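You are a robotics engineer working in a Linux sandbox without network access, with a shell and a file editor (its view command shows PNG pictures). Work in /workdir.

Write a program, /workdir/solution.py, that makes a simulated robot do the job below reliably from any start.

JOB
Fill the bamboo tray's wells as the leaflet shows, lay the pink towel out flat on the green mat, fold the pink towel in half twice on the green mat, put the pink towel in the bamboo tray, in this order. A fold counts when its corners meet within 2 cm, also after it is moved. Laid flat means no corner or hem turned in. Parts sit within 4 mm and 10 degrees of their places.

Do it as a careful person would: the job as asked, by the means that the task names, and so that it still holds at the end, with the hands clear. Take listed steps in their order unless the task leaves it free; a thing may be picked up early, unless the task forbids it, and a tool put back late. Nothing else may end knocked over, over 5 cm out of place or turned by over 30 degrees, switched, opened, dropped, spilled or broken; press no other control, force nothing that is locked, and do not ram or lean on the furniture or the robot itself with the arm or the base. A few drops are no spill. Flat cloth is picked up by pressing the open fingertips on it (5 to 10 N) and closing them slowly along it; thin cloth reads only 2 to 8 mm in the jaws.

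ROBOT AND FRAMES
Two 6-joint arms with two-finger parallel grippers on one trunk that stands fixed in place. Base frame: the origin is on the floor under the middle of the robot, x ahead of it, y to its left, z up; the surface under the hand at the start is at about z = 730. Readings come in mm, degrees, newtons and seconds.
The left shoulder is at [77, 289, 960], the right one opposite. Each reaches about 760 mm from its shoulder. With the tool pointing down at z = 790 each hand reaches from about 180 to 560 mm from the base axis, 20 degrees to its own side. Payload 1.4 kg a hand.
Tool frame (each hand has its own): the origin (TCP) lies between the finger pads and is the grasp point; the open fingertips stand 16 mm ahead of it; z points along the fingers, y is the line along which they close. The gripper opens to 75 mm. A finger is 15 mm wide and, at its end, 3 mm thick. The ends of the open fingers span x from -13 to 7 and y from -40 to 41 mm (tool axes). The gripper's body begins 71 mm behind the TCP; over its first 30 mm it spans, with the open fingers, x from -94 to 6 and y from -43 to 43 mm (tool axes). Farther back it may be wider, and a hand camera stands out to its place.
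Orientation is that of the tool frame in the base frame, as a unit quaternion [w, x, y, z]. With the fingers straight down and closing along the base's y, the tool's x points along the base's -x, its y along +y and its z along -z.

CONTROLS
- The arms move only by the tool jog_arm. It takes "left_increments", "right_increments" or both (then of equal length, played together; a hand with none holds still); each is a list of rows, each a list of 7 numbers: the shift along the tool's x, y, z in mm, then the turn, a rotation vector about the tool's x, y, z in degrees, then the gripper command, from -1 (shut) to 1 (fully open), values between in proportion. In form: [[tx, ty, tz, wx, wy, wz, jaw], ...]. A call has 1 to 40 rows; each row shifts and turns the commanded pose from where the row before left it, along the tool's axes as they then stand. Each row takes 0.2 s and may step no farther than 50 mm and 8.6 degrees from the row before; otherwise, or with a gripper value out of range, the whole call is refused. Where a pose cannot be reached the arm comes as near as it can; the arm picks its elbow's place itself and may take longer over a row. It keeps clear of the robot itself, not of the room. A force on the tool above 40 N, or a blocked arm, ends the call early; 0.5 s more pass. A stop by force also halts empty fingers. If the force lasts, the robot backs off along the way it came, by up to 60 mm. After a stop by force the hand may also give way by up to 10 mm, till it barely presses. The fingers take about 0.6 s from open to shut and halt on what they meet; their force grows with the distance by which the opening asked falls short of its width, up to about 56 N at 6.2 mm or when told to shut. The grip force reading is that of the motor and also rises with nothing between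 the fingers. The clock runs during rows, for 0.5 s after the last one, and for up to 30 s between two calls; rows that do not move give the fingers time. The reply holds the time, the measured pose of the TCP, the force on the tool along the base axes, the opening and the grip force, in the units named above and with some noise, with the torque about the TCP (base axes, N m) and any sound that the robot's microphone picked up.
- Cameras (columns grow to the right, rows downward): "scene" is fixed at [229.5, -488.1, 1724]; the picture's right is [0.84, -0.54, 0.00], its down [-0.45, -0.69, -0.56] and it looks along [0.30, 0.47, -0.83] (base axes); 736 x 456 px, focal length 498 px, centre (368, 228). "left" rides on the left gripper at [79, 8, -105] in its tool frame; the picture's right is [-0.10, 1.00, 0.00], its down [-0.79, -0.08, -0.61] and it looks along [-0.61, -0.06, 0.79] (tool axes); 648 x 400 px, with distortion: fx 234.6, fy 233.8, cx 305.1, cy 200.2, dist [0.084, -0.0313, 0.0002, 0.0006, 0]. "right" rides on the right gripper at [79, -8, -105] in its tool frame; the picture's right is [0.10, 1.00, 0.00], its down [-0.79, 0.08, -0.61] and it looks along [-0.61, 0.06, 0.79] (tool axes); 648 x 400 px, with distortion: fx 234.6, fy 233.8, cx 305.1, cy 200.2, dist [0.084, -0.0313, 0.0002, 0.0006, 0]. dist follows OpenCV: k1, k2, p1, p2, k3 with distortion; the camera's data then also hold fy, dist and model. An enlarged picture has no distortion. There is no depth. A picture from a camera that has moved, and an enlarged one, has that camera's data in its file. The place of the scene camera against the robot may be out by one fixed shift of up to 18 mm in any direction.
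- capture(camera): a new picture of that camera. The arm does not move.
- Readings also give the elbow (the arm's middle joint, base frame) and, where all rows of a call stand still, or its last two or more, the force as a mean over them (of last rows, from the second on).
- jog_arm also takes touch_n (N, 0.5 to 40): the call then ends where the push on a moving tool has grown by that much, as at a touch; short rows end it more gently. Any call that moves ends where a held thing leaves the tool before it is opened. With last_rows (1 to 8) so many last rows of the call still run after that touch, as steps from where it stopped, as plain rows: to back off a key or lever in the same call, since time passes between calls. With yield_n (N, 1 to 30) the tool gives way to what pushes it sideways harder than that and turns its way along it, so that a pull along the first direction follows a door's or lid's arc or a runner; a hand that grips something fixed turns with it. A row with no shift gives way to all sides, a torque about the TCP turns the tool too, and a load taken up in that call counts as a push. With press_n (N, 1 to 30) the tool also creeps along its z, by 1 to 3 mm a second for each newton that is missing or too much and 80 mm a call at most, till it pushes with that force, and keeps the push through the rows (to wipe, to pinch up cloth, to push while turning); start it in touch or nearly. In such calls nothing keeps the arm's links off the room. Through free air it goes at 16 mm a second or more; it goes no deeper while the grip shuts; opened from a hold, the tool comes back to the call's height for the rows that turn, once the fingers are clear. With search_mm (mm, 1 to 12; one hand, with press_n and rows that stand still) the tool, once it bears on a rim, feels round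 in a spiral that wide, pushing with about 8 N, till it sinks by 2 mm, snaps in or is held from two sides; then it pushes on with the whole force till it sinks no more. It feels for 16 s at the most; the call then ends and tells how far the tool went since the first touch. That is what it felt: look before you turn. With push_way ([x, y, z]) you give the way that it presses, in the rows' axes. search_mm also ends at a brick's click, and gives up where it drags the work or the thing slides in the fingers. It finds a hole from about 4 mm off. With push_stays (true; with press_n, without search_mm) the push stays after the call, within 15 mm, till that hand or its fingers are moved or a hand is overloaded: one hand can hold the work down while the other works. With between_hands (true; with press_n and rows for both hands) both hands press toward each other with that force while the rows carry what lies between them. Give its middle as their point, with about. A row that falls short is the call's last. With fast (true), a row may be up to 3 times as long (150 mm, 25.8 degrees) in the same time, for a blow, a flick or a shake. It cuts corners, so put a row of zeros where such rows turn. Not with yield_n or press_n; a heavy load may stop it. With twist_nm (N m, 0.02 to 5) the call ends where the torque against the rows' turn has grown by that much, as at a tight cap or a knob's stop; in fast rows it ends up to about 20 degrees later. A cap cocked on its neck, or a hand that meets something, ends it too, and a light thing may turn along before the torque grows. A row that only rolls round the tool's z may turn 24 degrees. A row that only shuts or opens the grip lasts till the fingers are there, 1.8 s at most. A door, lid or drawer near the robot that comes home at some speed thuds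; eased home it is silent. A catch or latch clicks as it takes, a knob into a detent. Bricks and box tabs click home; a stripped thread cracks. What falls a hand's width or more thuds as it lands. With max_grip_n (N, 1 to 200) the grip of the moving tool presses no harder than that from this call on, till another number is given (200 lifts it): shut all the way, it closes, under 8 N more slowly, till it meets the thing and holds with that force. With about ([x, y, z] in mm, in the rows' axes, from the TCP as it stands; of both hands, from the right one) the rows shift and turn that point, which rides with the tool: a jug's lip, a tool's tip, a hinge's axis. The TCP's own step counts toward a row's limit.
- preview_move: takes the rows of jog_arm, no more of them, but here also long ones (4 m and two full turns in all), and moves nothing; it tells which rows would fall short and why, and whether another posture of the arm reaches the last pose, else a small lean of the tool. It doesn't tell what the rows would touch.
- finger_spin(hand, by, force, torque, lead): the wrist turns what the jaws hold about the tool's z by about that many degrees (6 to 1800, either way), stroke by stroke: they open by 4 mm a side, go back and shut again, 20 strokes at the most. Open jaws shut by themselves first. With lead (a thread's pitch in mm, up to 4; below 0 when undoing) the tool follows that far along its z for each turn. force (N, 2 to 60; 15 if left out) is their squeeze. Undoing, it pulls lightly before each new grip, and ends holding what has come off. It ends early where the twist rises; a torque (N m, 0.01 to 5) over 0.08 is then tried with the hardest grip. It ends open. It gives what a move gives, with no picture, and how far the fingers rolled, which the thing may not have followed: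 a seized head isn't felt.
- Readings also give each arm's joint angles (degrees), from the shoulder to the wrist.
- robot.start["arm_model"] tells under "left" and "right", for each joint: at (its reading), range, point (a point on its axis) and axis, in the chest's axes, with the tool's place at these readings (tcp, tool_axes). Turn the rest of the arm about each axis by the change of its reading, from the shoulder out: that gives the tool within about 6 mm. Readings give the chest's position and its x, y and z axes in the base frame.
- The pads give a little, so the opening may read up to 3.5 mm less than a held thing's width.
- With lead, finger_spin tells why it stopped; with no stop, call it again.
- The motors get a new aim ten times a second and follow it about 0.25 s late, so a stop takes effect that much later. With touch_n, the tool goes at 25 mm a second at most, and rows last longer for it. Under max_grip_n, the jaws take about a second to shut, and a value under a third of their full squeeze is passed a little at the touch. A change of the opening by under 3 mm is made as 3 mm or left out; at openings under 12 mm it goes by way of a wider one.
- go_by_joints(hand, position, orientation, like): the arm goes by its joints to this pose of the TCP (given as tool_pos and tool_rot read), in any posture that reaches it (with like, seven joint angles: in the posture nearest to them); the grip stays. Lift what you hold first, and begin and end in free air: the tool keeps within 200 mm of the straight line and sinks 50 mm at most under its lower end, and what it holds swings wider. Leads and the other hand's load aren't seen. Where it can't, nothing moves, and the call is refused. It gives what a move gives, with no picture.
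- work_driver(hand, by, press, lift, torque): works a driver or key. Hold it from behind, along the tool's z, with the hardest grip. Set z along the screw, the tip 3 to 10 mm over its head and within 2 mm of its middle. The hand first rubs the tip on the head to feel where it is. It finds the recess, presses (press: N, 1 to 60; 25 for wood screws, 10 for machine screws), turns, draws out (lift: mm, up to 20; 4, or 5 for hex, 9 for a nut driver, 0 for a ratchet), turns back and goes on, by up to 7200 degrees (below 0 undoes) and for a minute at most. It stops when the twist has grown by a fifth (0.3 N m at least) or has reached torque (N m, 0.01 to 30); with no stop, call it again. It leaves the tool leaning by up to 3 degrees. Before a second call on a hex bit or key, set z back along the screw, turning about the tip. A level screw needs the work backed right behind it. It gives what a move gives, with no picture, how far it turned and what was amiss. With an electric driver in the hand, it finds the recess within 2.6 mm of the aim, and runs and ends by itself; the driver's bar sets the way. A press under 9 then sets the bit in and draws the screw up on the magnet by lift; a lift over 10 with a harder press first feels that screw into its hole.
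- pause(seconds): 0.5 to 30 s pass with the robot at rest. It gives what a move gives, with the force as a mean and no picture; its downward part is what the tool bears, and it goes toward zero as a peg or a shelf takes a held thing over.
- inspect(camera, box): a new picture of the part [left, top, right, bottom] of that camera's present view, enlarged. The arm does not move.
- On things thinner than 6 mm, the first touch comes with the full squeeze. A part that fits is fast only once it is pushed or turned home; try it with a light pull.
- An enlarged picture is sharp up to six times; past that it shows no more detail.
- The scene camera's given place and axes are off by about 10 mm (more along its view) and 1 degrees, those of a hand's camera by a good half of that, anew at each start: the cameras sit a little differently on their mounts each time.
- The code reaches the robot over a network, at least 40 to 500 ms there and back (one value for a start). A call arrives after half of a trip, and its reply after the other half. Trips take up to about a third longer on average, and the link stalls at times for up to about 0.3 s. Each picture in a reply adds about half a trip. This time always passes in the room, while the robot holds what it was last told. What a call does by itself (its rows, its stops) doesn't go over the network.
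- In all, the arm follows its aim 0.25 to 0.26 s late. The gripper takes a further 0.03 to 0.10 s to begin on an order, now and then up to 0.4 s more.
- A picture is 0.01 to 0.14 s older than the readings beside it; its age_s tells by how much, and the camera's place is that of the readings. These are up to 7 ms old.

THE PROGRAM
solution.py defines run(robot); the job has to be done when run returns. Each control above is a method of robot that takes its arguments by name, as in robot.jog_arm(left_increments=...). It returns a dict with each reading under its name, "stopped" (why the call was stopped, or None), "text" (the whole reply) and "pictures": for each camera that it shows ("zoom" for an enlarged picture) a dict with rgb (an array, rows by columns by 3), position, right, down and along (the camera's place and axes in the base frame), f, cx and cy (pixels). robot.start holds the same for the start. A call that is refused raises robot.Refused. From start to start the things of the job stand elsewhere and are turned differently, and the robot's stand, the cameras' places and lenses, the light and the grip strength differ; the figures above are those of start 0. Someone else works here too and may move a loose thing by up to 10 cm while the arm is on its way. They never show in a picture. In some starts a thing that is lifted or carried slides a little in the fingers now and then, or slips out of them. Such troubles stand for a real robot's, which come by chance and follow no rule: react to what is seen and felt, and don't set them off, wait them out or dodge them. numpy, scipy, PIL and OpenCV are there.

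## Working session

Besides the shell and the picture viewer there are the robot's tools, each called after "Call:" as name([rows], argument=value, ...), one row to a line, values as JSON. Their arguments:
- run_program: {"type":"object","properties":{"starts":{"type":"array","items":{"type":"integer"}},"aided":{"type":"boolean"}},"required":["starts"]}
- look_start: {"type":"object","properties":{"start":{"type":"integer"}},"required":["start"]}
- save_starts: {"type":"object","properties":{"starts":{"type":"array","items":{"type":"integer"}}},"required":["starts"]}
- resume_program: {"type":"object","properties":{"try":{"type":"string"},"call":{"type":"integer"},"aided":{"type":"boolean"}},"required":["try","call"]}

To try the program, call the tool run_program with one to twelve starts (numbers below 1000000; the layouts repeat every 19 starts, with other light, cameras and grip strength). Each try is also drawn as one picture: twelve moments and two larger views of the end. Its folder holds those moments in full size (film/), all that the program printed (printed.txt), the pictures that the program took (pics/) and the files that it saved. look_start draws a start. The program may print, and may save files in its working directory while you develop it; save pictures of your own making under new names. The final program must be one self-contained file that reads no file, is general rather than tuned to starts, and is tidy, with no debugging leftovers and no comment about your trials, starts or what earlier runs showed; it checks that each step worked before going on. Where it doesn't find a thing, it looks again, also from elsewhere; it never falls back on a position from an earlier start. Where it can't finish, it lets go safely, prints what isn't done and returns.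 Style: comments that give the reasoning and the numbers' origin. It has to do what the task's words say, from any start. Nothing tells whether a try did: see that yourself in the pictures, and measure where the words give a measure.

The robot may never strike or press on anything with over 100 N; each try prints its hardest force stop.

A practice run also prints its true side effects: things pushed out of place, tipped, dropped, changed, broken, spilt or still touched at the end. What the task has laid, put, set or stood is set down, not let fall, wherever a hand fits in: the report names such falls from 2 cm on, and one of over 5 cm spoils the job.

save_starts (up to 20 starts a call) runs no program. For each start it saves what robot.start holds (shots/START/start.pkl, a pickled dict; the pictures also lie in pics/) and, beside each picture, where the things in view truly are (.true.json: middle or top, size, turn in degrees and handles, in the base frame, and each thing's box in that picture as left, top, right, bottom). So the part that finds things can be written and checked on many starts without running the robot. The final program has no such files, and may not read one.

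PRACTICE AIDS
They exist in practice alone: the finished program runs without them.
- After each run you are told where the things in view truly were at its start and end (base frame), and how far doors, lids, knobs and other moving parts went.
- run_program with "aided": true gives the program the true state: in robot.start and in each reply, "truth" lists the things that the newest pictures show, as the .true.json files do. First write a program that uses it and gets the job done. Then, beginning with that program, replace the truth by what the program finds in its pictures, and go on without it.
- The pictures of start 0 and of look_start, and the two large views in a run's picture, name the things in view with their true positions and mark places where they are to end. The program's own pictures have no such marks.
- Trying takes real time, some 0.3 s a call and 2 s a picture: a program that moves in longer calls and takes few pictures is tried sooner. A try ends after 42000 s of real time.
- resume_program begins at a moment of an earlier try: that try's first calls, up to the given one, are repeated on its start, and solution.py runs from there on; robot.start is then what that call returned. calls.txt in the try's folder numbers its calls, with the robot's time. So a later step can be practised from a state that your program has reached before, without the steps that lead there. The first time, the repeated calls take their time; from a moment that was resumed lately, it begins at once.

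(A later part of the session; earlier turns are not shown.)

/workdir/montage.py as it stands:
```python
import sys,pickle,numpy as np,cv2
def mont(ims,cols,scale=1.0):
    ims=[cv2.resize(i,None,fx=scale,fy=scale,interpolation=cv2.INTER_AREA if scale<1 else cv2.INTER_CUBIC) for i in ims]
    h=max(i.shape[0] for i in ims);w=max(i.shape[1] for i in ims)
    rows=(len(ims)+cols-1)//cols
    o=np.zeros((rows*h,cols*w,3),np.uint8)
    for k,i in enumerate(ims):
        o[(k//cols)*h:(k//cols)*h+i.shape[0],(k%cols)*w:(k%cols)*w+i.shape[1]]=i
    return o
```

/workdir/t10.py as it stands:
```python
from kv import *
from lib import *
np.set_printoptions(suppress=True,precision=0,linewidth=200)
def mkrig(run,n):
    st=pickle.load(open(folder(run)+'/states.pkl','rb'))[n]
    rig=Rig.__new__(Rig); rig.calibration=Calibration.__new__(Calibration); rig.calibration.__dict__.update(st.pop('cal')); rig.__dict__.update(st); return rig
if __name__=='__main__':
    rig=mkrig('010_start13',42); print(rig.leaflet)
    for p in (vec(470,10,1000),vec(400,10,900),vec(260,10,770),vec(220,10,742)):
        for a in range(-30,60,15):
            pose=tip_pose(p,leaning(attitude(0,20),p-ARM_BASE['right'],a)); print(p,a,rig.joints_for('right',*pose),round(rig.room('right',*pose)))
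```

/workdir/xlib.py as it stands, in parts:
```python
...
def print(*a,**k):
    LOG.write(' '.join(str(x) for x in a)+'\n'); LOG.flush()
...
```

```bash
cd /workdir && cat p2_see.py
```

```text
# ---------------------------------------------------------------------------------------------
# Pictures and colours
# ---------------------------------------------------------------------------------------------

# Hulls in tool axes that hold a shut finger and the gripper's body as its own camera sees them.
FINGER_HULL = np.array([(8, -2, 18), (8, 6, 18), (-13, 6, 18), (8, -3, -71), (-94, -3, -71),
                        (8, 35, -60), (-40, 43, -60)], float)
BODY_HULL = np.array([(x, y, z) for x in (-94, 12) for y in (-62, 62) for z in (-62, -100)], float)


class Picture:
    """A picture, with the best known place and axes (right, down, along) of its camera."""

    def __init__(self, data, hand=None):
        self.rgb = cv2.GaussianBlur(np.asarray(data["rgb"], np.float32), (0, 0), 0.6)
        self.focal = vec(data["f"], data.get("fy", data["f"]))
        self.centre = vec(data["cx"], data["cy"])
        self.dist = data.get("dist")
        u, _, vt = np.linalg.svd(np.stack([data["right"], data["down"], data["along"]], 1))
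        self.place, self.axes = vec(*data["position"]), u @ vt
        self.hand = hand
        self.size = vec(self.rgb.shape[1], self.rgb.shape[0])

    def project(self, points):
        """Pixels of the points; what is behind or far beside the camera lands off the picture."""
        local = (points - self.place) @ self.axes
        xy = local[..., :2] / np.maximum(local[..., 2:], 1e-3)
        if self.dist is not None:
            k1, k2 = self.dist[:2]
            r2 = np.minimum((xy**2).sum(-1, keepdims=True), 2.9)  # the polynomial folds beyond
            xy = xy * (1 + k1 * r2 + k2 * r2**2)
        return np.clip(xy * self.focal + self.centre, -1e4, 1e4)

    def rays(self, pixels):
        xy = seen = (np.asarray(pixels, float) - self.centre) / self.focal
        if self.dist is not None:
            k1, k2 = self.dist[:2]
            for _ in range(8):
                r2 = np.minimum((xy**2).sum(-1, keepdims=True), 2.9)
                xy = seen / (1 + k1 * r2 + k2 * r2**2)
        return unit(xy @ self.axes[:, :2].T + self.axes[:, 2])

    def on_level(self, pixels, z):
        """Where the pixels' rays meet the height z."""
        rays = self.rays(pixels)
        return self.place + rays * (z - self.place[2]) / np.minimum(rays[..., 2:], -1e-3)

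    def holds(self, pixels, margin=2):
        return ((pixels > margin) & (pixels < self.size - 1 - margin)).all(-1)

    def sample(self, pixels):
        """Colours at an array of pixels (two leading axes); black off the picture."""
        pixels = pixels.astype(np.float32)
        return cv2.remap(self.rgb, pixels[..., 0], pixels[..., 1], cv2.INTER_LINEAR)

    def colours(self, points):
        return self.sample(self.project(points))

    def hand_mask(self, opening):
        """The pixels that the hand's own fingers and body may cover at this opening."""
        mask = np.zeros(self.rgb.shape[:2], np.uint8)
        finger = FINGER_HULL + Y * opening / 2
        for hull in (finger, finger * (1, -1, 1), BODY_HULL):
            pixels = self.project(self.tool[0] + hull @ self.tool[1].T)
            cv2.fillConvexPoly(mask, cv2.convexHull(np.int32(pixels.round())), 1)
        return mask > 0


def chroma(rgb):
    """ln(R/G), ln(B/G) and brightness. The ratios hardly change with the light: about
    (-0.3, -0.07) on the mat, (0.25, -0.5) on bamboo, (0.4, 0.13) on the towel and (0, -0.06) on
    the table, each give or take 0.08. The 6 added tames the grain in dark places."""
    rgb = rgb + 6
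    return np.log(rgb[..., 0] / rgb[..., 1]), np.log(rgb[..., 2] / rgb[..., 1]), rgb.max(-1)


def is_mat(rgb):
    red, blue, light = chroma(rgb)
    return ramp(red, -0.07, -0.16) * ramp(blue, 0.25, 0.12) * ramp(light, 22, 40)


def is_wood(rgb):
    red, blue, light = chroma(rgb)
    return ramp(red, 0.03, 0.12) * ramp(blue, -0.2, -0.32) * ramp(light, 18, 32)


def is_pale(rgb):
    red, blue, light = chroma(rgb)
    return ramp(abs(red), 0.16, 0.1) * ramp(abs(blue + 0.07), 0.25, 0.17) * ramp(light, 60, 95)


def is_pink(rgb):
    red, blue, light = chroma(rgb)
    return (ramp(red, 0.08, 0.18) * ramp(blue, -0.14, -0.05) * ramp(red - blue, -0.08, 0.02)
            * ramp(light, 22, 36))


def gain(brighter, darker):
    return brighter.sum(-1) / (darker.sum(-1) + 1)


def mat_border(inside, outside):
    return is_mat(inside) * is_pale(outside) * ramp(gain(outside, inside), 1.05, 1.25)


def is_woody(rgb):
    """A laxer is_wood for places known to be on the tray, whose varnish may glare."""
    red, blue, light = chroma(rgb)
    return ramp(red - blue, 0.16, 0.26) * ramp(blue, -0.08, -0.15) * ramp(light, 18, 32)


def tray_border(inside, outside):
    return is_woody(inside) * np.maximum(is_mat(outside), is_pale(outside) * (1 - is_woody(outside)))


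def well_border(inside, outside):
    return (is_woody(outside) * ramp(gain(outside, inside), 1.12, 1.4)
            * ramp(chroma(inside)[1], -0.05, -0.2))


def find_borders(picture, pixels, normals, reach, border):
    """Searches along each outward normal, `reach` pixels either way, for the sharpest step whose
    two sides suit `border`. Gives which were found and how far out, to a part of a pixel."""
    steps = np.arange(-math.ceil(reach.max()) - 4, math.ceil(reach.max()) + 4.1, 0.5)
    line = picture.sample(pixels[:, None] + normals[:, None] * steps[None, :, None])
    inside, outside = (line[:, 2:-14] + line[:, 4:-12]) / 2, (line[:, 14:-2] + line[:, 12:-4]) / 2
    steps = steps[8:-8]
    suits = border(inside, outside) * (abs(steps) <= reach[:, None])
    slope = ((line[:, 9:-7] - line[:, 7:-9]) * unit(outside - inside)).sum(-1)
    score = suits * np.maximum(slope, 0) * (1 - 0.3 * abs(steps) / reach[:, None])
    best, rows = np.clip(score.argmax(1), 1, len(steps) - 2), np.arange(len(pixels))
    before, peak, after = (slope[rows, best + k] for k in (-1, 0, 1))
    shift = np.clip(0.5 * (before - after) / np.minimum(before - 2 * peak + after, -1e-6), -1, 1)
    return (suits[rows, best] > 0.4) & (score[rows, best] > 0), steps[best] + 0.5 * shift


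def outline_normals(picture, outline):
    """Pixels and outward unit normals of outline rows (point, tangent, inward direction)."""
    pixels = picture.project(outline[:, 0])
    tangent = picture.project(outline[:, 0] + outline[:, 1]) - pixels
    inward = picture.project(outline[:, 0] + outline[:, 2]) - pixels
    normals = unit(tangent[:, ::-1] * (-1, 1))
    return pixels, normals * np.where((normals * inward).sum(1) > 0, -1, 1)[:, None]


class Plan:
    """A grid on the table. Rows run along x and columns along y."""

    def __init__(self, low, high, cell):
        self.low, self.cell = vec(*low[:2]), cell
        xs, ys = (np.arange(low[k], high[k], cell) for k in (0, 1))
        self.xy = np.stack(np.meshgrid(xs, ys, indexing="ij"), -1)

    def points(self, z):
        return np.concatenate([self.xy, np.full(self.xy.shape[:2] + (1,), z)], -1)

    def view(self, picture, z):
        return picture.colours(self.points(z))

    def share(self, pictures, z, tests):
        """For each colour test, its share of the votes that all the tests get in a cell. The
        robot's own black parts pass no test, so what they hide counts for nothing."""
        views = [self.view(picture, z) for picture in pictures]
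        votes = [sum(test(view) for view in views) for test in tests]
        return [(v / np.maximum(sum(votes), 1)).astype(np.float32) for v in votes]

    def best_placement(self, layers, radius, yaws):
        """The (x, y, yaw) at which a pattern fits best, and its score in square millimetres.
        `layers` pairs a map with a function of (u, v) that weighs it around that place."""
        offsets = np.arange(-(radius // self.cell), radius // self.cell + 1) * self.cell
        dx, dy = np.meshgrid(offsets, offsets, indexing="ij")
        best = (None, -np.inf)
        for yaw in yaws:
            c, s, _ = toward(yaw)
            u, v = c * dx + s * dy, c * dy - s * dx
            score = sum(cv2.filter2D(layer, -1, weight(u, v).astype(np.float32),
                                     borderType=cv2.BORDER_CONSTANT) for layer, weight in layers)
            cell = np.unravel_index(score.argmax(), score.shape)
            if score[cell] * self.cell**2 > best[1]:
                best = (vec(*self.xy[cell], yaw), score[cell] * self.cell**2)
        return best


def in_box(u, v, half_u, half_v):
    return 1.0 * ((abs(u) <= half_u) & (abs(v) <= half_v))


# ---------------------------------------------------------------------------------------------
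# The mat and the tray, as measured in enlarged pictures. The tray's frame has u along the row of
# wells, from the first to the square one, and v from its middle toward the wells.
# ---------------------------------------------------------------------------------------------

MAT_HALF = (300.0, 440.0)
TRAY_HALF = (100.0, 165.0)
TRAY_FLOOR_Z, TRAY_RIM_Z, RACK_Z = 735.0, 749.0, 755.5  # the rack is the strip with the wells
WELL_FLOOR_Z = 738.0
RACK_FROM_V, WELL_V = 107.0, 136.0
WELL_U = (-77.5, -37.5, 2.5, 42.5, 80.7)
WELL_RADIUS, SQUARE_WELL_HALF = 16.8, 13.5
LEAFLET_HALF = 210.0


def straight(start, end, inward, spacing):
    start, end = vec(*start), vec(*end)
    count = max(2, int(length(end - start) / spacing))
    points = start + (end - start) * (np.arange(count)[:, None] + 0.5) / count
    return np.stack(np.broadcast_arrays(points, unit(end - start), vec(*inward)), 1)


def circle(centre, radius, count):
    out = np.array([toward(a) for a in np.arange(count) * 360 / count])
    return np.stack([centre + radius * out, np.cross(Z, out), -out], 1)


def mat_outline():
    u, v = MAT_HALF
    return np.vstack([straight((s * u, -v, MAT_Z), (s * u, v, MAT_Z), -s * X, 10) for s in (-1, 1)]
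                     + [straight((-u, s * v, MAT_Z), (u, s * v, MAT_Z), -s * Y, 10)
                        for s in (-1, 1)])


def tray_outline(eye):
    """From outside a wall its foot bounds the tray in the picture, from inside its top does."""
    u, v = TRAY_HALF
    parts = []
    for s in (-1, 1):
        rim, rack = (MAT_Z, MAT_Z) if s * eye[0] > u else (TRAY_RIM_Z, RACK_Z)
        parts += [straight((s * u, -v + 2, rim), (s * u, RACK_FROM_V - 12, rim), -s * X, 8),
                  straight((s * u, RACK_FROM_V + 2, rack), (s * u, v - 2, rack), -s * X, 5)]
        z = MAT_Z if s * eye[1] > v else RACK_Z if s > 0 else TRAY_RIM_Z
        parts.append(straight((2 - u, s * v, z), (u - 2, s * v, z), -s * Y, 6))
    return np.vstack(parts)


def wells_outline(numbers):
    rims = [circle(vec(u, WELL_V, RACK_Z), WELL_RADIUS, 20) for u in WELL_U[:4]]
    middles = vec(WELL_U[4], WELL_V, RACK_Z) + SQUARE_WELL_HALF * np.array([X, -X, Y, -Y])
    rims.append(np.vstack([straight(middle - 11 * along, middle + 11 * along, inward, 4) for
                           middle, along, inward in zip(middles, (Y, Y, X, X), (-X, X, -Y, Y))]))
    return np.array(rims)[sorted(numbers)].reshape(-1, 3, 3)


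def placed(outline, pose):
    moved = outline @ turn(Z * pose[2]).T
    moved[:, 0, :2] += pose[:2]
    return moved


TABLE = Plan((60, -800), (1000, 800), 5)  # all that the arms could reach, and the mat beyond it


def largest_part(mask):
    labels, count = ndimage.label(mask)
    return labels == 1 + np.bincount(labels[mask] - 1).argmax() if count else mask


def find_mat(pictures, yaws):
    """The rectangle that holds all the green and has bare table just outside. Dark floor is
    grainy and may pass for green here and there, so specks are opened away."""
    mat, pale, _, _ = TABLE.share(pictures, MAT_Z, (is_mat, is_pale, is_wood, is_pink))
    green = ndimage.binary_opening(mat > 0.6, np.ones((3, 3))).astype(np.float32)
    half_u, half_v = MAT_HALF

    def within(u, v):
        return in_box(u, v, half_u, half_v)

    def around(u, v):
        return in_box(u, v, half_u + 20, half_v + 20) - within(u, v)

    def edge(u, v):
        return within(u, v) - in_box(u, v, half_u - 20, half_v - 20)

    return TABLE.best_placement([(green, within), (pale, around), (mat, edge)], 550, yaws)[0]


def find_tray(pictures):
    """The tray's rectangle: bamboo within, mat or table around. Which end has the wells is
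    left open."""
    mat, pale, wood, _ = TABLE.share(pictures, 742, (is_mat, is_pale, is_wood, is_pink))
    half_u, half_v = TRAY_HALF

    def within(u, v):
        return in_box(u, v, half_u, half_v)

    def around(u, v):
        return in_box(u, v, half_u + 30, half_v + 30) - within(u, v)

    pose, score = TABLE.best_placement(
        [(wood - mat - 0.5 * pale, within), (mat + 0.5 * pale - wood, around)],
        240, range(0, 180, 3))
    return pose if score > 0.45 * 4 * half_u * half_v else None


def find_leaflet(pictures):
    """The foot of the standing leaflet: mat before it, and beyond it (+u) paper instead."""
    mat, pale, wood, _ = TABLE.share(pictures, MAT_Z, (is_mat, is_pale, is_wood, is_pink))
    green = cv2.morphologyEx(mat, cv2.MORPH_CLOSE, np.ones((3, 3)))
    before_far_edge = ndimage.binary_fill_holes(cv2.dilate(green, np.ones((1, 110))) > 0.5)
    paper = (pale + 0.3 * wood - mat) * before_far_edge
    pose, score = TABLE.best_placement(
        [(green, lambda u, v: in_box(u + 17.5, v, 15, LEAFLET_HALF)),
         (paper.astype(np.float32), lambda u, v: in_box(u - 17.5, v, 15, LEAFLET_HALF))],
        230, range(-40, 41, 2))
    return pose if score > 0.5 * 120 * LEAFLET_HALF else None


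def find_fingertips(pictures):
    """Pixels of the two open fingertips in pictures of one and the same part of a hand camera's
    view. The fingers stay put while the room moves, so only they are dark in all of them."""
    light = cv2.GaussianBlur(np.max([p.rgb.max(-1) for p in pictures], 0), (0, 0), 1.0)
    finger = np.percentile(light[-40:], 15)
    labels, _ = ndimage.label(light < finger + 0.45 * (np.median(light[:60]) - finger))
    tips = []
    middle = light.shape[1] // 2
    for columns in (slice(0, middle), slice(middle, None)):
        bottom = labels[-3, columns]
        if not bottom.any():
            return None
        rows, cols = np.nonzero(labels[:, columns] == np.bincount(bottom[bottom > 0]).argmax())
        tips.append((columns.start + cols[rows < rows.min() + 4].mean(), rows.min() - 0.5))
    return np.array(tips) if min(tip[1] for tip in tips) > 5 else None


# ---------------------------------------------------------------------------------------------
# Calibration. The readings are degrees off and the cameras sit up to 2 cm off their places, so
# one Kalman filter follows these errors together with the mat and the tray. Every picture adds
# the edges it shows.
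# ---------------------------------------------------------------------------------------------

class Calibration:
    # Per hand: joint offsets, the camera's shift and turn on its mount, and the joints' play at
    # the latest picture. The spreads are those that fitting many views of the mat gives.
    SPREAD = vec(1, 1, 1, 1.2, 2, 3, 7, 7, 12, 0.6, 0.6, 0.6, 0.1, 0.12, 0.15, 0.25, 0.25, 0.25)
    FIRST = {"left": 0, "right": 18}
    MAT, TRAY = slice(36, 39), slice(39, 42)
    # The corner of an open fingertip that shows uppermost in the hand's camera, in tool axes.
    TIPS = np.array([(7.0, -39.0, 15.0), (7.0, 39.0, 15.0)])

    def __init__(self, start):
        self.state = np.zeros(42)
        self.state[self.TRAY] = (-5000, 0, 0)  # out of all pictures until it is found
        self.cov = np.diag(np.r_[self.SPREAD, self.SPREAD, np.ones(6)] ** 2)
        self.empty_wells = set(range(len(WELL_U)))  # a filled well's rim is hidden
        self.mount = {}
        for hand in HANDS:
            camera = Picture(start["pictures"][hand])
            axes = from_quaternion(start[hand + "_tool_rot"])
            self.mount[hand] = ((camera.place - start[hand + "_tool_pos"]) @ axes,
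                                axes.T @ camera.axes)

    @property
    def mat(self):
        return self.state[self.MAT]

    @property
    def tray(self):
        return self.state[self.TRAY]

    def offsets(self, hand, state=None):
        mine = (self.state if state is None else state)[self.FIRST[hand]:]
        return mine[:6] + mine[12:18]

    def camera_in_tool(self, hand, state=None):
        mine = (self.state if state is None else state)[self.FIRST[hand]:]
        place, axes = self.mount[hand]
        return place + axes @ mine[6:9], axes @ turn(mine[9:12])

    def take(self, data, hand):
        """A Picture from a hand's camera, with the joint angles that its stated place implies."""
        picture = Picture(data, hand)
        place, axes = self.mount[hand]
        tool = picture.axes @ axes.T
        picture.joints = inverse(hand, picture.place - tool @ place, tool)
        self.pose(picture)
        return picture

    def pose(self, picture, state=None):
        """Gives the picture the camera and tool pose that the state implies."""
        picture.tool = forward(picture.hand, picture.joints + self.offsets(picture.hand, state))
        place, axes = self.camera_in_tool(picture.hand, state)
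        picture.place = picture.tool[0] + picture.tool[1] @ place
        picture.axes = picture.tool[1] @ axes

    def forget(self, part, spread, value=None):
        """Starts a part of the state afresh, with no ties to the rest."""
        self.cov[part, :] = self.cov[:, part] = 0
        self.cov[part, part] = np.diag(vec(*spread) ** 2)
        if value is not None:
            self.state[part] = value

    def loosen_tray(self):
        """The tray is light, so between two pictures it may have been nudged by a millimetre."""
        self.cov[self.TRAY, self.TRAY] += np.diag(vec(0.7, 0.7, 0.2) ** 2)

    def _slopes(self, picture, state, measure):
        """A measure of the picture and its derivatives by the state."""
        first = self.FIRST[picture.hand]
        self.pose(picture, state)
        value = measure(state)
        slopes = np.zeros((len(value), len(state)))
        for k in [*range(first, first + 12), *range(36, 42)]:
            nudged = state.copy()
            nudged[k] += 0.01
            self.pose(picture, nudged)
            slopes[:, k] = (measure(nudged) - value) / 0.01
        slopes[:, first + 12:first + 18] = slopes[:, first:first + 6]
        self.pose(picture, state)
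        return value, slopes

    def fit_fingertips(self, picture, tips):
        """Places the camera on its mount so that the fingertips show where they were seen."""
        def misfit(_):
            return (picture.project(picture.tool[0] + self.TIPS @ picture.tool[1].T) - tips).ravel()

        state, prior = self.state.copy(), np.linalg.inv(self.cov)
        noise = 0.4 * picture.focal[0] / 140  # 0.4 mm at the fingertips' distance
        for _ in range(4):
            value, slopes = self._slopes(picture, state, misfit)
            cov = np.linalg.inv(prior + slopes.T @ slopes / noise**2)
            state -= cov @ (slopes.T @ value / noise**2 + prior @ (state - self.state))
        change = state - self.state
        if change @ prior @ change > 40:
            return False
        self.state, self.cov = state, cov
        return True

    def _edges(self, picture, state, widest):
        """The outline points found in the picture within `widest` pixels of where the state puts
        them: which outline each is on, how far off it is, how far it was sought, and its slopes."""
        self.pose(picture, state)
        outlines = [mat_outline(), tray_outline(from_base(state[self.TRAY], picture.place)),
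                    wells_outline(self.empty_wells)]
        kinds = np.repeat(range(3), [len(o) for o in outlines])

        def rows(s):
            return np.vstack([placed(o, s[part]) for o, part
                              in zip(outlines, (self.MAT, self.TRAY, self.TRAY))])

        now = rows(state)
        pixels, normals = outline_normals(picture, now)
        _, slopes = self._slopes(picture, state,
                                 lambda s: (picture.project(rows(s)[:, 0]) * normals).sum(1))
        spread = np.sqrt(((slopes @ self.cov) * slopes).sum(1))
        # Never more than 60 mm away, or the leaflet's foot would pass for the mat's far edge.
        limit = abs(((picture.project(now[:, 0] + 60 * now[:, 2]) - pixels) * normals).sum(1))
        reach = np.clip(np.minimum(3.5 * spread, limit), 3, widest)
        # The wells look alike, so they wait until the search cannot stray to the next one.
        usable = picture.holds(pixels, 4) & ((kinds < 2) | (widest <= 6))
        found, shift = np.zeros(len(kinds), bool), np.zeros(len(kinds))
        for kind, border in enumerate((mat_border, tray_border, well_border)):
            some = usable & (kinds == kind)
            if some.any():
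                found[some], shift[some] = find_borders(picture, pixels[some], normals[some],
                                                        reach[some], border)
        return kinds[found], shift[found], reach[found], slopes[found]

    def observe(self, *pictures):
        """Fits the outlines of the mat, the tray and the wells to whole pictures, and keeps what
        that teaches if it is plausible. Gives how many points of each outline fitted. One picture
        is fitted finely; several at once are for a start from afar, and share one play."""
        for first in {self.FIRST[picture.hand] for picture in pictures}:
            self.forget(slice(first + 12, first + 18), self.SPREAD[12:], 0)
        state, prior = self.state.copy(), np.linalg.inv(self.cov)
        single = len(pictures) == 1
        # Neighbouring points err together, hence 1.5 pixels a point though each is good to 0.2.
        noise, fit = (1.5, 1.0) if single else (5.0, 2.0)
        for widest in (45, 25, 12, 6, 3, 3) if single else (45, 45, 30, 20, 12, 6, 4):
            kinds, shift, reach, slopes = map(np.concatenate, zip(
                *[self._edges(picture, state, widest) for picture in pictures]))
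            step, scale = np.zeros(len(state)), np.maximum(reach / 6, 0.6 * fit)
            for softer in (4, 2, 1, 1):  # points far off (shadows, things in front) count little
                weight = 1 / (1 + ((shift - slopes @ step) / (softer * scale)) ** 2) / noise**2
                cov = np.linalg.inv(prior + slopes.T @ (slopes * weight[:, None]))
                step = cov @ (slopes.T @ (weight * shift) - prior @ (state - self.state))
            state += step
        fitted = np.bincount(kinds[abs(shift - slopes @ step) < fit], minlength=3)
        change = state - self.state
        note("observe", len(pictures), fitted, len(kinds), round(change @ prior @ change, 1))  # DEV
        if change @ prior @ change < (60 if single else 120) and fitted.sum() >= 0.65 * len(kinds):
            self.state, self.cov = state, (cov + cov.T) / 2
        else:
            fitted[:] = 0
        for picture in pictures:
            self.pose(picture)
        return fitted
```

```bash
cd /workdir && cat exphead.py devhead.py exp.py build.py ps.py lg; ./lg 041_start4 'stage|pressed|hover|gripped' 200; ./lg 041_start8 'stage|pressed|hover|gripped' 200
```

```text
def corners(): return truth('pink towel','own_corners')
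def tw(tag):
    C=corners(); note('TOWEL',tag,C.round().astype(int).tolist(),truth('pink towel','lies_open'),'top',truth('pink towel','top_z'),'sides',[int(length(C[i]-C[(i+1)%4])) for i in range(4)],[int(length(C[i]-C[i+2])) for i in range(2)])
def shot(rig,tag,P=None,rad=330):
    scene(rig,tag,corners().mean(0) if P is None else P,rad); tw(tag)
def gauge(rig): return at_height(rig.calibration.mat,0)-at_height(truth('green mat','top'),0)
def let_go(rig,hands,opening=30):
    rig.grip({h:opening for h in hands}); 
    rig.move({h:[(rig.pose(h)[0]-30*rig.pose(h)[1][:,2]+10*Z,rig.pose(h)[1]),within_reach(rig,h,at_height(tip_of(rig,h),850),rig.pose(h)[1])] for h in hands},150)
def own(rig,hand,tag): keep(tag,rig.snap(hand,(145,50,465,250)))
def qpinch(rig,hand,p,axes,opening,press=6,steps=5):
    above=tip_pose(at_height(p,750+10*abs(axes[2,0])),axes)
    if length(rig.pose(hand)[0]-above[0])>90 or length(turn_vector(rig.pose(hand)[1].T@axes))>20: rig.travel({hand:tip_pose(at_height(p,800),axes)},{hand:opening},rest=0)
    rig.move({hand:[above]},120,{hand:opening}); rig.settle({hand:above},1.5,2)
    down=[round(float(k),3) for k in -axes[2]]
    rig.grip({hand:[opening]*12},press_n=press,push_way=down); t0=tip_of(rig,hand)-at_height(p,730)
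    os=opening*np.linspace(1,0,steps+1)[1:]
    while len(os) and not rig.grip({hand:os},press_n=press,push_way=down): os=os[1:][os[1:]<rig.width[hand]-2]
    note('PINCH',hand,t0,tip_of(rig,hand)-at_height(p,730),rig.width[hand]); return rig.width[hand]>1
def rel(rig,hand,k): return (corners()[k]+gauge(rig)-tip_of(rig,hand))@rig.pose(hand)[1]
def scoop(rig,hand,hem,inward,heading,roll,opening,gap,push,end=0,press=6,steps=6,shut=0):
    """outer fingertip lands `gap` outside the hem, slides `push` inward before closing and `end` more while closing"""
    ax=leaning(attitude(heading),inward,roll); s=-np.sign(ax[:,1]@inward)
    def pose(point,o): return point-ax@vec(-3,s*(o/2+3),16),ax
    p=at_height(hem,730)-inward*(gap+3)
    rig.travel({hand:pose(p+70*Z,opening)},{hand:opening},rest=0); rig.move({hand:[pose(p+18*Z,opening)]},120); rig.settle({hand:pose(p+18*Z,opening)},1.5,2)
    down=[round(float(k),3) for k in -ax[2]]
    def tip(): P,A=rig.pose(hand); return P+A@vec(-3,s*(rig.width[hand]/2+3),16)
    rig.grip({hand:[opening]*12},press_n=press,push_way=down); t0=tip()
    if push:
        P=rig.pose(hand)[0]; rig.play({hand:[rig.joints_for(hand,P+inward*push*k,ax) for k in np.linspace(0,1,9)[1:]]},press_n=press,push_way=down); own(rig,hand,'pushed'); tw('pushed')
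    t1=tip(); os=np.linspace(opening,shut,steps+1)[1:]; done=0
    while done<steps:
        q=[rig.joints_for(hand,*pose(t1+inward*end*(k+1)/steps,max(o,8))) for k,o in enumerate(os)][done:]
        if rig.play({hand:q},{hand:os[done:]},press_n=press,push_way=down): break
        done=max(done+1,int((os>rig.width[hand]-1).sum()))
    if shut: rig.grip({hand:[shut/2,0]})
    note('SCOOP',hand,t0-p,t1-p,tip()-p,rig.width[hand])
def park(rig,h): rig.travel({h:mirrored(h,(330,300,1230),0,45,0)})
def err(tag):
    C=corners(); d=lambda i,j:int(round(length((C[i]-C[j])[:2])))
    note('ERR',tag,{f'{i}{j}':d(i,j) for i in range(4) for j in range(i) if d(i,j)<120})
def midfold(rig,h,p,way,half,opening,dest,lay,tag,press=9):
    ax,cost=min((plan_pinch(rig,h,p,bearing(way)+f,0) for f in(90,-90)),key=lambda a:a[1]+abs(wrap(bearing(-a[0][:,0])-20))/10 if a[0] is not None else 1e9)
    qpinch(rig,h,p,ax,opening,press,8); tw(tag+'pinched'); own(rig,h,tag+'own')
    carry(rig,{h:[(p+Z*half*.5,ax)]},80)
    tw_=wrap(bearing(lay)-bearing(way),180); a2=turn(Z*tw_)@ax
    def go(ks,sp,**k): return carry(rig,{h:[(dest+lay*a+Z*z,leaning(a2,-lay,l)) for a,z,l in ks]},sp,**k)
    carry(rig,{h:[(p+Z*(half+25),ax)]},80); go(((-half-110,half+25,0),),100,rest=3); shot(rig,tag+'hang',tip_of(rig,h)-half/2*Z,240); note(rig.width)
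    go(((-half-90,half+2,0),(-half+20,half-35,5),(-.4*half,.45*half,15),(-30,40,25),(0,14,35)),110,rest=1); tw(tag+'down')
    rig.grip({h:40}); rig.shift({h:-50*rig.pose(h)[1][:,2]+40*Z}); shot(rig,tag+'free',truth('pink towel'),180); err(tag)
def trace(rig,h,tag,lay,order=(1,2,3,0)):
    C=corners()+gauge(rig); t=tip_of(rig,h); s=np.cross(Z,lay); m=C[list(order[1:3])].mean(0)
    note('TR',tag,'tip',t.round().astype(int).tolist(),'back',int((t-m)@lay),*[(int(round(-(C[k]-m)@lay)),int(round((C[k]-m)@s)),int(C[k][2]-730)) for k in order],'w',rig.width[h])
NAMES=['base coat bottle','colour coat bottle','gloss coat bottle','nail oil bottle','sanding block']
USE_TRUTH=[False]
def in_tray(rig,name):
    """true place of a thing, carried over to the calibration's frame by way of the tray"""
    T=truth('bamboo tray'); tp=vec(T[0],T[1],float(truth('bamboo tray','yaw')))
    for t in _D['truth']:
        if t['name']=='bamboo tray' and 'centre' in t: tp[2]=t['yaw']
    return to_base(rig.calibration.tray,from_base(tp,truth(name)))
def dev_spots(rig,spots,first=0):
    if not _D['truth'] or any(truth(n) is None for n in NAMES): return spots
    tr=[in_tray(rig,n)-37*Z for n in NAMES[first:first+len(spots)]]
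    note('SPOTERR',[((f-t)[:2].round().astype(int).tolist(),round(float(s),2)) for (f,s),t in zip(spots,tr)])
    return [(at_height(t,ground_at(rig.calibration.tray,t)),1) for t in tr] if USE_TRUTH[0] else spots
def dev_held(rig,held,tag,number=None,look=False):
    f=held.foot(); s=''; t=''
    if number is not None: s=(f-well_of(rig.calibration,number))@turn(Z*rig.calibration.tray[2])
    if look and _D['truth']:
        n=NAMES[PARTS.index(held.part)]
        t=('true centre-model',(in_tray(rig,n)-37*Z-f)@rig.pose(held.hand)[1],'tilt',truth(n,'tilt'))
    note('HELD',tag,'w',rig.width[held.hand],held.foot_in_tool if tag=='gripped' else s,'F',rig.reply.get(held.hand+'_ft_force'),*t)
import pickle as _pk, time as _time, os as _os, traceback as _tb, copy as _copy
import numpy as _np
_np.set_printoptions(suppress=True, linewidth=200, precision=1)
_LOG=open('log.txt','w'); _KEPT=[]; _STATES={}; _D={'n':0,'t':0,'truth':None,'rig':None,'t0':_time.time()}
def note(*a):
    _LOG.write(f"#{_D['n']} {_D['t']:.0f}s "+' '.join(str(round(x,1)) if isinstance(x,float) else str(x) for x in a)+'\n'); _LOG.flush()
def keep(tag,picture,**extra):
    d={k:v for k,v in picture.__dict__.items() if k!='rgb'}
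    d.update(extra); d.update(tag=tag,n=_D['n'],truth=_D['truth'],rgb=picture.rgb.round().astype('uint8'))
    import cv2
    d['rgb']=cv2.imencode('.png',d['rgb'])[1]
    if _D['rig'] is not None: d['state']=_D['rig'].calibration.state.copy()
    _KEPT.append(d)
def truth(name,key='centre'):
    for t in _D['truth'] or []:
        if t['name']==name and key in t: return _np.array(t[key])
class Proxy:
    def __init__(s,robot): s._r=robot; s.start=robot.start; s.Refused=robot.Refused; _D['truth']=robot.start.get('truth')
    def __getattr__(s,name):
        f=getattr(s._r,name)
        def call(**k):
            if _D['rig'] is not None:
                _STATES[_D['n']]=_copy.deepcopy({a:b for a,b in _D['rig'].__dict__.items() if a not in('robot','reply','calibration')}|{'cal':_D['rig'].calibration.__dict__})
            _D['n']+=1; r=f(**k); _D['t']=r.get('t',_D['t'])
            if r.get('truth'):
                old={(t['name'],'centre' in t):t for t in _D['truth'] or []}; old.update({(t['name'],'centre' in t):t for t in r['truth']}); _D['truth']=list(old.values())
            if name not in('capture','inspect'):
                extra=[l[:170] for l in r['text'].split('\n') if not l.startswith(('left_','right_','chest','t:','right joints','left joints'))]
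                hs=[h for h in('left','right') if h+'_increments' in k]
                note('  jog',len(k.get(hs[0]+'_increments')) if hs else name,{a:b for a,b in k.items() if 'incr' not in a} or '',*[f"{h[0]} {r[h+'_tool_pos']} F{r[h+'_ft_force']} w{r[h+'_width']} g{r[h+'_gripper_force']}" for h in hs],extra or '')
            return r
        return call
def scene(rig,tag='scene',P=None,rad=300):
    if P is None: d=rig.robot.capture(camera='scene')['pictures']['scene']; rig.scene0={k:v for k,v in d.items() if k!='rgb'}
    else:
        c=rig.scene0; dd=_np.array(P,float)-c['position']; z=dd@c['along']; u=c['cx']+c['f']*(dd@c['right'])/z; v=c['cy']+c['f']*(dd@c['down'])/z; r=c['f']*rad/z
        u=min(max(u,20),716); v=min(max(v,20),436)
        d=rig.robot.inspect(camera='scene',box=[int(x) for x in(max(0,u-r),max(0,v-r*.62),min(736,u+r),min(456,v+r*.62))])['pictures']['zoom']
    keep(tag,Picture(d))
def make_rig(robot,resume=None):
    robot=Proxy(robot)
    if resume is None:
        rig=Rig(robot); rig.scene0={k:v for k,v in robot.start['pictures']['scene'].items() if k!='rgb'}
    else:
        st=_pk.load(open(f'/workdir/runs/{resume[0]}/states.pkl','rb'))[resume[1]]
        rig=Rig.__new__(Rig); rig.calibration=Calibration.__new__(Calibration); rig.calibration.__dict__.update(st.pop('cal')); rig.__dict__.update(st); rig.robot=robot; _D['n']=resume[1]
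        rig._read(robot.start)
    _D['rig']=rig; return rig
def finish():
    if _D['rig'] is not None: _STATES[_D['n']]=_copy.deepcopy({a:b for a,b in _D['rig'].__dict__.items() if a not in('robot','reply','calibration')}|{'cal':_D['rig'].calibration.__dict__})
    note('real time',_time.time()-_D['t0']); _pk.dump(_KEPT,open('kept.pkl','wb')); _pk.dump(_STATES,open('states.pkl','wb'))
def run(robot):
    rig=make_rig(robot)
    survey(rig)
    for k in range(2):
        note('seat',seat_part(rig,4,find_parts(rig,set(),2)))
        break
import sys,glob,re
mode=sys.argv[1] if len(sys.argv)>1 else 'dev'
parts=sorted(glob.glob('p[1-8]_*.py'))
body=''.join(open(p).read() for p in parts)
if mode=='final':
    src=open('p0_doc.py').read()+body+open('p9_run.py').read()
    src=''.join(l for l in src.splitlines(True) if not l.rstrip().endswith('# DEV'))
else:
    src=open('devhead.py').read()+body+open('exphead.py').read()+open('p9_run.py' if mode=='dev' else mode).read()
    src+='''
_run=run
def run(robot):
    try: _run(robot)
    except Exception as e: note(_tb.format_exc()); print('EXC',repr(e)[:200])
    finally: finish()
'''
open('solution.py','w').write(src); compile(src,'solution.py','exec')
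open('lib.py','w').write('def note(*a):\n    if VERBOSE[0]: print(*a)\nVERBOSE=[0]\ndef keep(*a,**k): pass\n'+body)
import sys,glob,re
for f in sorted(glob.glob('runs/'+sys.argv[1]+'_*')):
    out=f[5:]+':'
    for l in open(f+'/log.txt'):
        w=l.split()
        if len(w)<3: 
            continue
        if w[2]=='plan': out+=f'\n  {w[1]} {w[3]} p{w[-2]}'
        elif w[2]=='follow' and '-1.' in l and abs(float(w[-2]))>=4: out+=f' SLIDE{w[-2]}'
        elif w[2]=='HELD' and w[3]=='hover' and 'model' in l: out+=' h'+re.sub(r'\s+',' ',l[l.index('model')+5:].strip())
        elif w[2]=='HELD' and w[3]=='pressed': out+=' P'+re.sub(r'\s+',' ',re.search(r'\[[^\]]*\]',l)[0])
        elif w[2]=='seated?': out+=' seated'+re.sub(r'\s+',' ',l[l.index('['):].strip())[:-5]
        elif 'Trouble' in l: out+=' '+l.strip()
    print(out)
#!/bin/bash
# lg run [pattern] : log without noise
f=$(ls -d /workdir/runs/*$1 | tail -1); grep -v -e ' observe ' -e ' fits ' $f/log.txt | grep -E "${2:-.}" | cut -c1-${3:-200}
#32 42s HELD gripped w 20.0 [ 0.4 -0.  63.4] F [2.8, 2.1, 0.5] true centre-model [ 2.4 -0.1 -1.2] tilt 0
#38 49s HELD hover w 20.2 [-3.6 -3.3 33.4] F [-2.3, 0.6, 1.7] true centre-model [ 0.8 -1.  -1.6] tilt 1
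#41 54s HELD stage 4 3 18 w 20.2 [-2.8  2.2 24.4] F [-2.2, -0.7, 0.6]
#42 56s HELD stage 4 -3.5 18 w 20.2 [-2.8  3.2 18.7] F [0.1, -0.2, 1.9]
#43 57s HELD stage -2.5 -3.5 18 w 20.2 [ 0.3 -3.2 20.5] F [2.8, 0.2, -0.5]
#44 60s HELD stage -2 -7 9 w 20.0 [-2.6  0.3 15.4] F [-2.5, 1.1, 4.9]
#45 63s HELD stage -0.5 -10 0 w 20.2 [10.7 -1.3  9.4] F [-3.9, -0.2, 9.5]
#46 66s HELD pressed -1 w 20.2 [11.1 -1.4  9.4] F [-3.7, -0.1, 3.8]
#50 69s HELD hover w 20.2 [-2.   0.7 33.2] F [1.3, -0.2, -1.3] true centre-model [-5.  -0.4 -4.4] tilt 17
#53 74s HELD stage 4 3 18 w 20.2 [-4.5 -5.8 25.5] F [0.1, -0.3, 1.3]
#54 76s HELD stage 4 -3.5 18 w 20.2 [-3.1 -4.7 18.3] F [-0.2, -0.3, 0.6]
#55 77s HELD stage -2.5 -3.5 18 w 20.2 [ 3.1  2.4 18.4] F [2.2, -0.9, -1.3]
#56 80s HELD stage -2 -7 9 w 20.0 [ 1.3  1.3 12.4] F [-2.0, 1.0, 1.0]
#57 83s HELD stage -0.5 -10 0 w 20.0 [ 4.7  1.7 10. ] F [-2.7, -0.2, 8.2]
#58 86s HELD pressed 1 w 20.2 [ 4.7  1.9 10.5] F [-0.5, -0.8, 4.1]
#31 50s HELD gripped w 20.1 [15.4 -0.  60.2] F [3.6, 3.7, 3.9] true centre-model [ 0.8 -0.1 -1.2] tilt 0
#37 59s HELD hover w 19.0 [-0.2  0.  36. ] F [1.3, -0.2, -0.9] true centre-model [ 0.3 -0.7 -0.1] tilt 0
#40 65s HELD stage 4 3 18 w 19.0 [-3.4  3.1 25.6] F [-3.0, -2.4, 0.4]
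#41 67s HELD stage 4 -3.5 18 w 19.0 [-4.2  4.1 19.1] F [-0.5, -0.3, 1.7]
#42 69s HELD stage -2.5 -3.5 18 w 19.0 [ 0.5 -3.1 19.7] F [-0.8, -1.7, 0.6]
#43 72s HELD stage -2 -7 9 w 19.0 [-1.5 -1.8 13.4] F [0.7, 0.2, -1.0]
#44 76s HELD stage -0.5 -10 0 w 19.0 [-0.7 -0.8  7.3] F [-1.2, -0.3, 0.3]
#45 79s HELD pressed -1 w 19.0 [-0.6 -0.7 -0.8] F [-0.8, 0.8, 4.4]
```

```bash
cd /workdir && cat t19.py | head -40; cat kv.py; python - <<'E'
from PIL import Image
import glob
print(glob.glob('v/*leaf*'), glob.glob('runs/00*/pics/*zoom*')[:5])
E
```

```text
from t10 import *
import time
L=pickle.load(open('layouts.pkl','rb'))
names=['base coat bottle','colour coat bottle','gloss coat bottle','nail oil bottle','sanding block']
UV=[(50,35),(0,-30),(-50,-95),(-50,40),(48,-100)]
LAY={0:(560,65,450,-255,-90),1:(460,165,350,-155,-90),2:(510,-35,400,-355,-90),3:(560,-35,450,-355,-90),4:(510,15,425,-244,-175),5:(560,-35,508,-296,-175),6:(610,-35,500,-355,-90),7:(560,65,455,-206,-76),8:(560,115,494,-111,161),9:(510,15,400,-305,-90),10:(460,65,350,-255,-90),11:(510,115,400,-205,-90),12:(510,-35,411,-335,-88),14:(510,165,400,-155,-90),17:(560,15,450,-305,-90)}
def fake(n):
    rig=mkrig('026_start15',127); c=rig.calibration; c.state[:36]=0; m=LAY[n]; c.state[36:42]=(m[0],m[1],0,*m[2:]); c.empty_wells=set(range(5))
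    lf=L[n].get('leaflet'); rig.leaflet=to_base((*lf['centre'][:2],lf['yaw']+90),(-96+40,0,0))+Z*(lf['yaw']+90) if lf else None
    return rig
if __name__=='__main__':
  for n in LAY:
    rig=fake(n); c=rig.calibration; feet=[to_base(c.tray,(*uv,735)) for uv in UV]; s=f'{n} lf{rig.leaflet}'; t=time.time()
    for k in range(5):
        rig.standing=[(*from_base(c.tray,f)[:2],18,18) for f in feet]
        try:
            h,ax,spin=plan_grasp(rig,k,feet,c.tray[2]); w=way_to_well(c.tray,feet[k],k,feet[:k]+feet[k+1:])
            s+=f' | {h[0]} h{bearing(-ax[:,0]):.0f} p{math.degrees(math.asin(-ax[2,0])):.0f} s{spin:.0f} n{len(w)}'
        except Trouble as e: s+=' | X'
        feet[k]=well_of(c,k)
    print(s,round(time.time()-t,1))
"""kept.pkl viewer: kv.py run [sel] [cols] [width]; sel = tag names or indices (comma list, a:b ranges)"""
import sys,pickle,glob,numpy as np,cv2
import lib
from montage import mont
def folder(s):
    g=sorted(glob.glob('/workdir/runs/*'+s)) if not s[0].isdigit() or '_' not in s else sorted(glob.glob('/workdir/runs/'+s))
    return g[-1]
def kept(s):
    out=[]
    for d in pickle.load(open(folder(s)+'/kept.pkl','rb')):
        p=lib.Picture.__new__(lib.Picture); p.__dict__.update(d); p.rgb=cv2.imdecode(d['rgb'],1).astype(np.float32); out.append(p)
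    return out
def u8(a): return np.ascontiguousarray(np.clip(a,0,255).astype(np.uint8))
def save(name,rgb): cv2.imwrite('/workdir/v/'+name+'.png',u8(rgb)[:,:,::-1])
def tr(p,name,key='centre'):
    for t in p.truth or []:
        if t['name']==name and key in t: return np.array(t[key])
def label(im,text):
    im=u8(im); cv2.putText(im,text,(4,16),0,0.55,(0,0,0),3); cv2.putText(im,text,(4,16),0,0.55,(255,255,0),1); return im
def select(K,sel):
    idx=[]
    for s in sel.split(','):
        if ':' in s: idx+=list(range(len(K)))[slice(*[int(x) if x else None for x in s.split(':')])]
        elif s.lstrip('-').isdigit(): idx.append(int(s)%len(K))
        else: idx+=[i for i,p in enumerate(K) if p.tag.startswith(s)]
    return sorted(set(idx))
if __name__=='__main__':
    K=kept(sys.argv[1])
    if len(sys.argv)<3: print(' '.join(f'{i}:{p.tag}#{p.n}' for i,p in enumerate(K))); sys.exit()
    idx=select(K,sys.argv[2]); cols=int(sys.argv[3]) if len(sys.argv)>3 else 3; w=int(sys.argv[4]) if len(sys.argv)>4 else 500
    save('a',mont([label(cv2.resize(K[i].rgb,None,fx=w/K[i].rgb.shape[1],fy=w/K[i].rgb.shape[1],interpolation=cv2.INTER_AREA),f'{i} {K[i].tag} #{K[i].n}') for i in idx],cols))
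[] ['runs/007_start1/pics/011_zoom.png', 'runs/007_start1/pics/003_zoom.json', 'runs/007_start1/pics/017_zoom.json', 'runs/007_start1/pics/005_zoom.png', 'runs/007_start1/pics/023_zoom.png']
```

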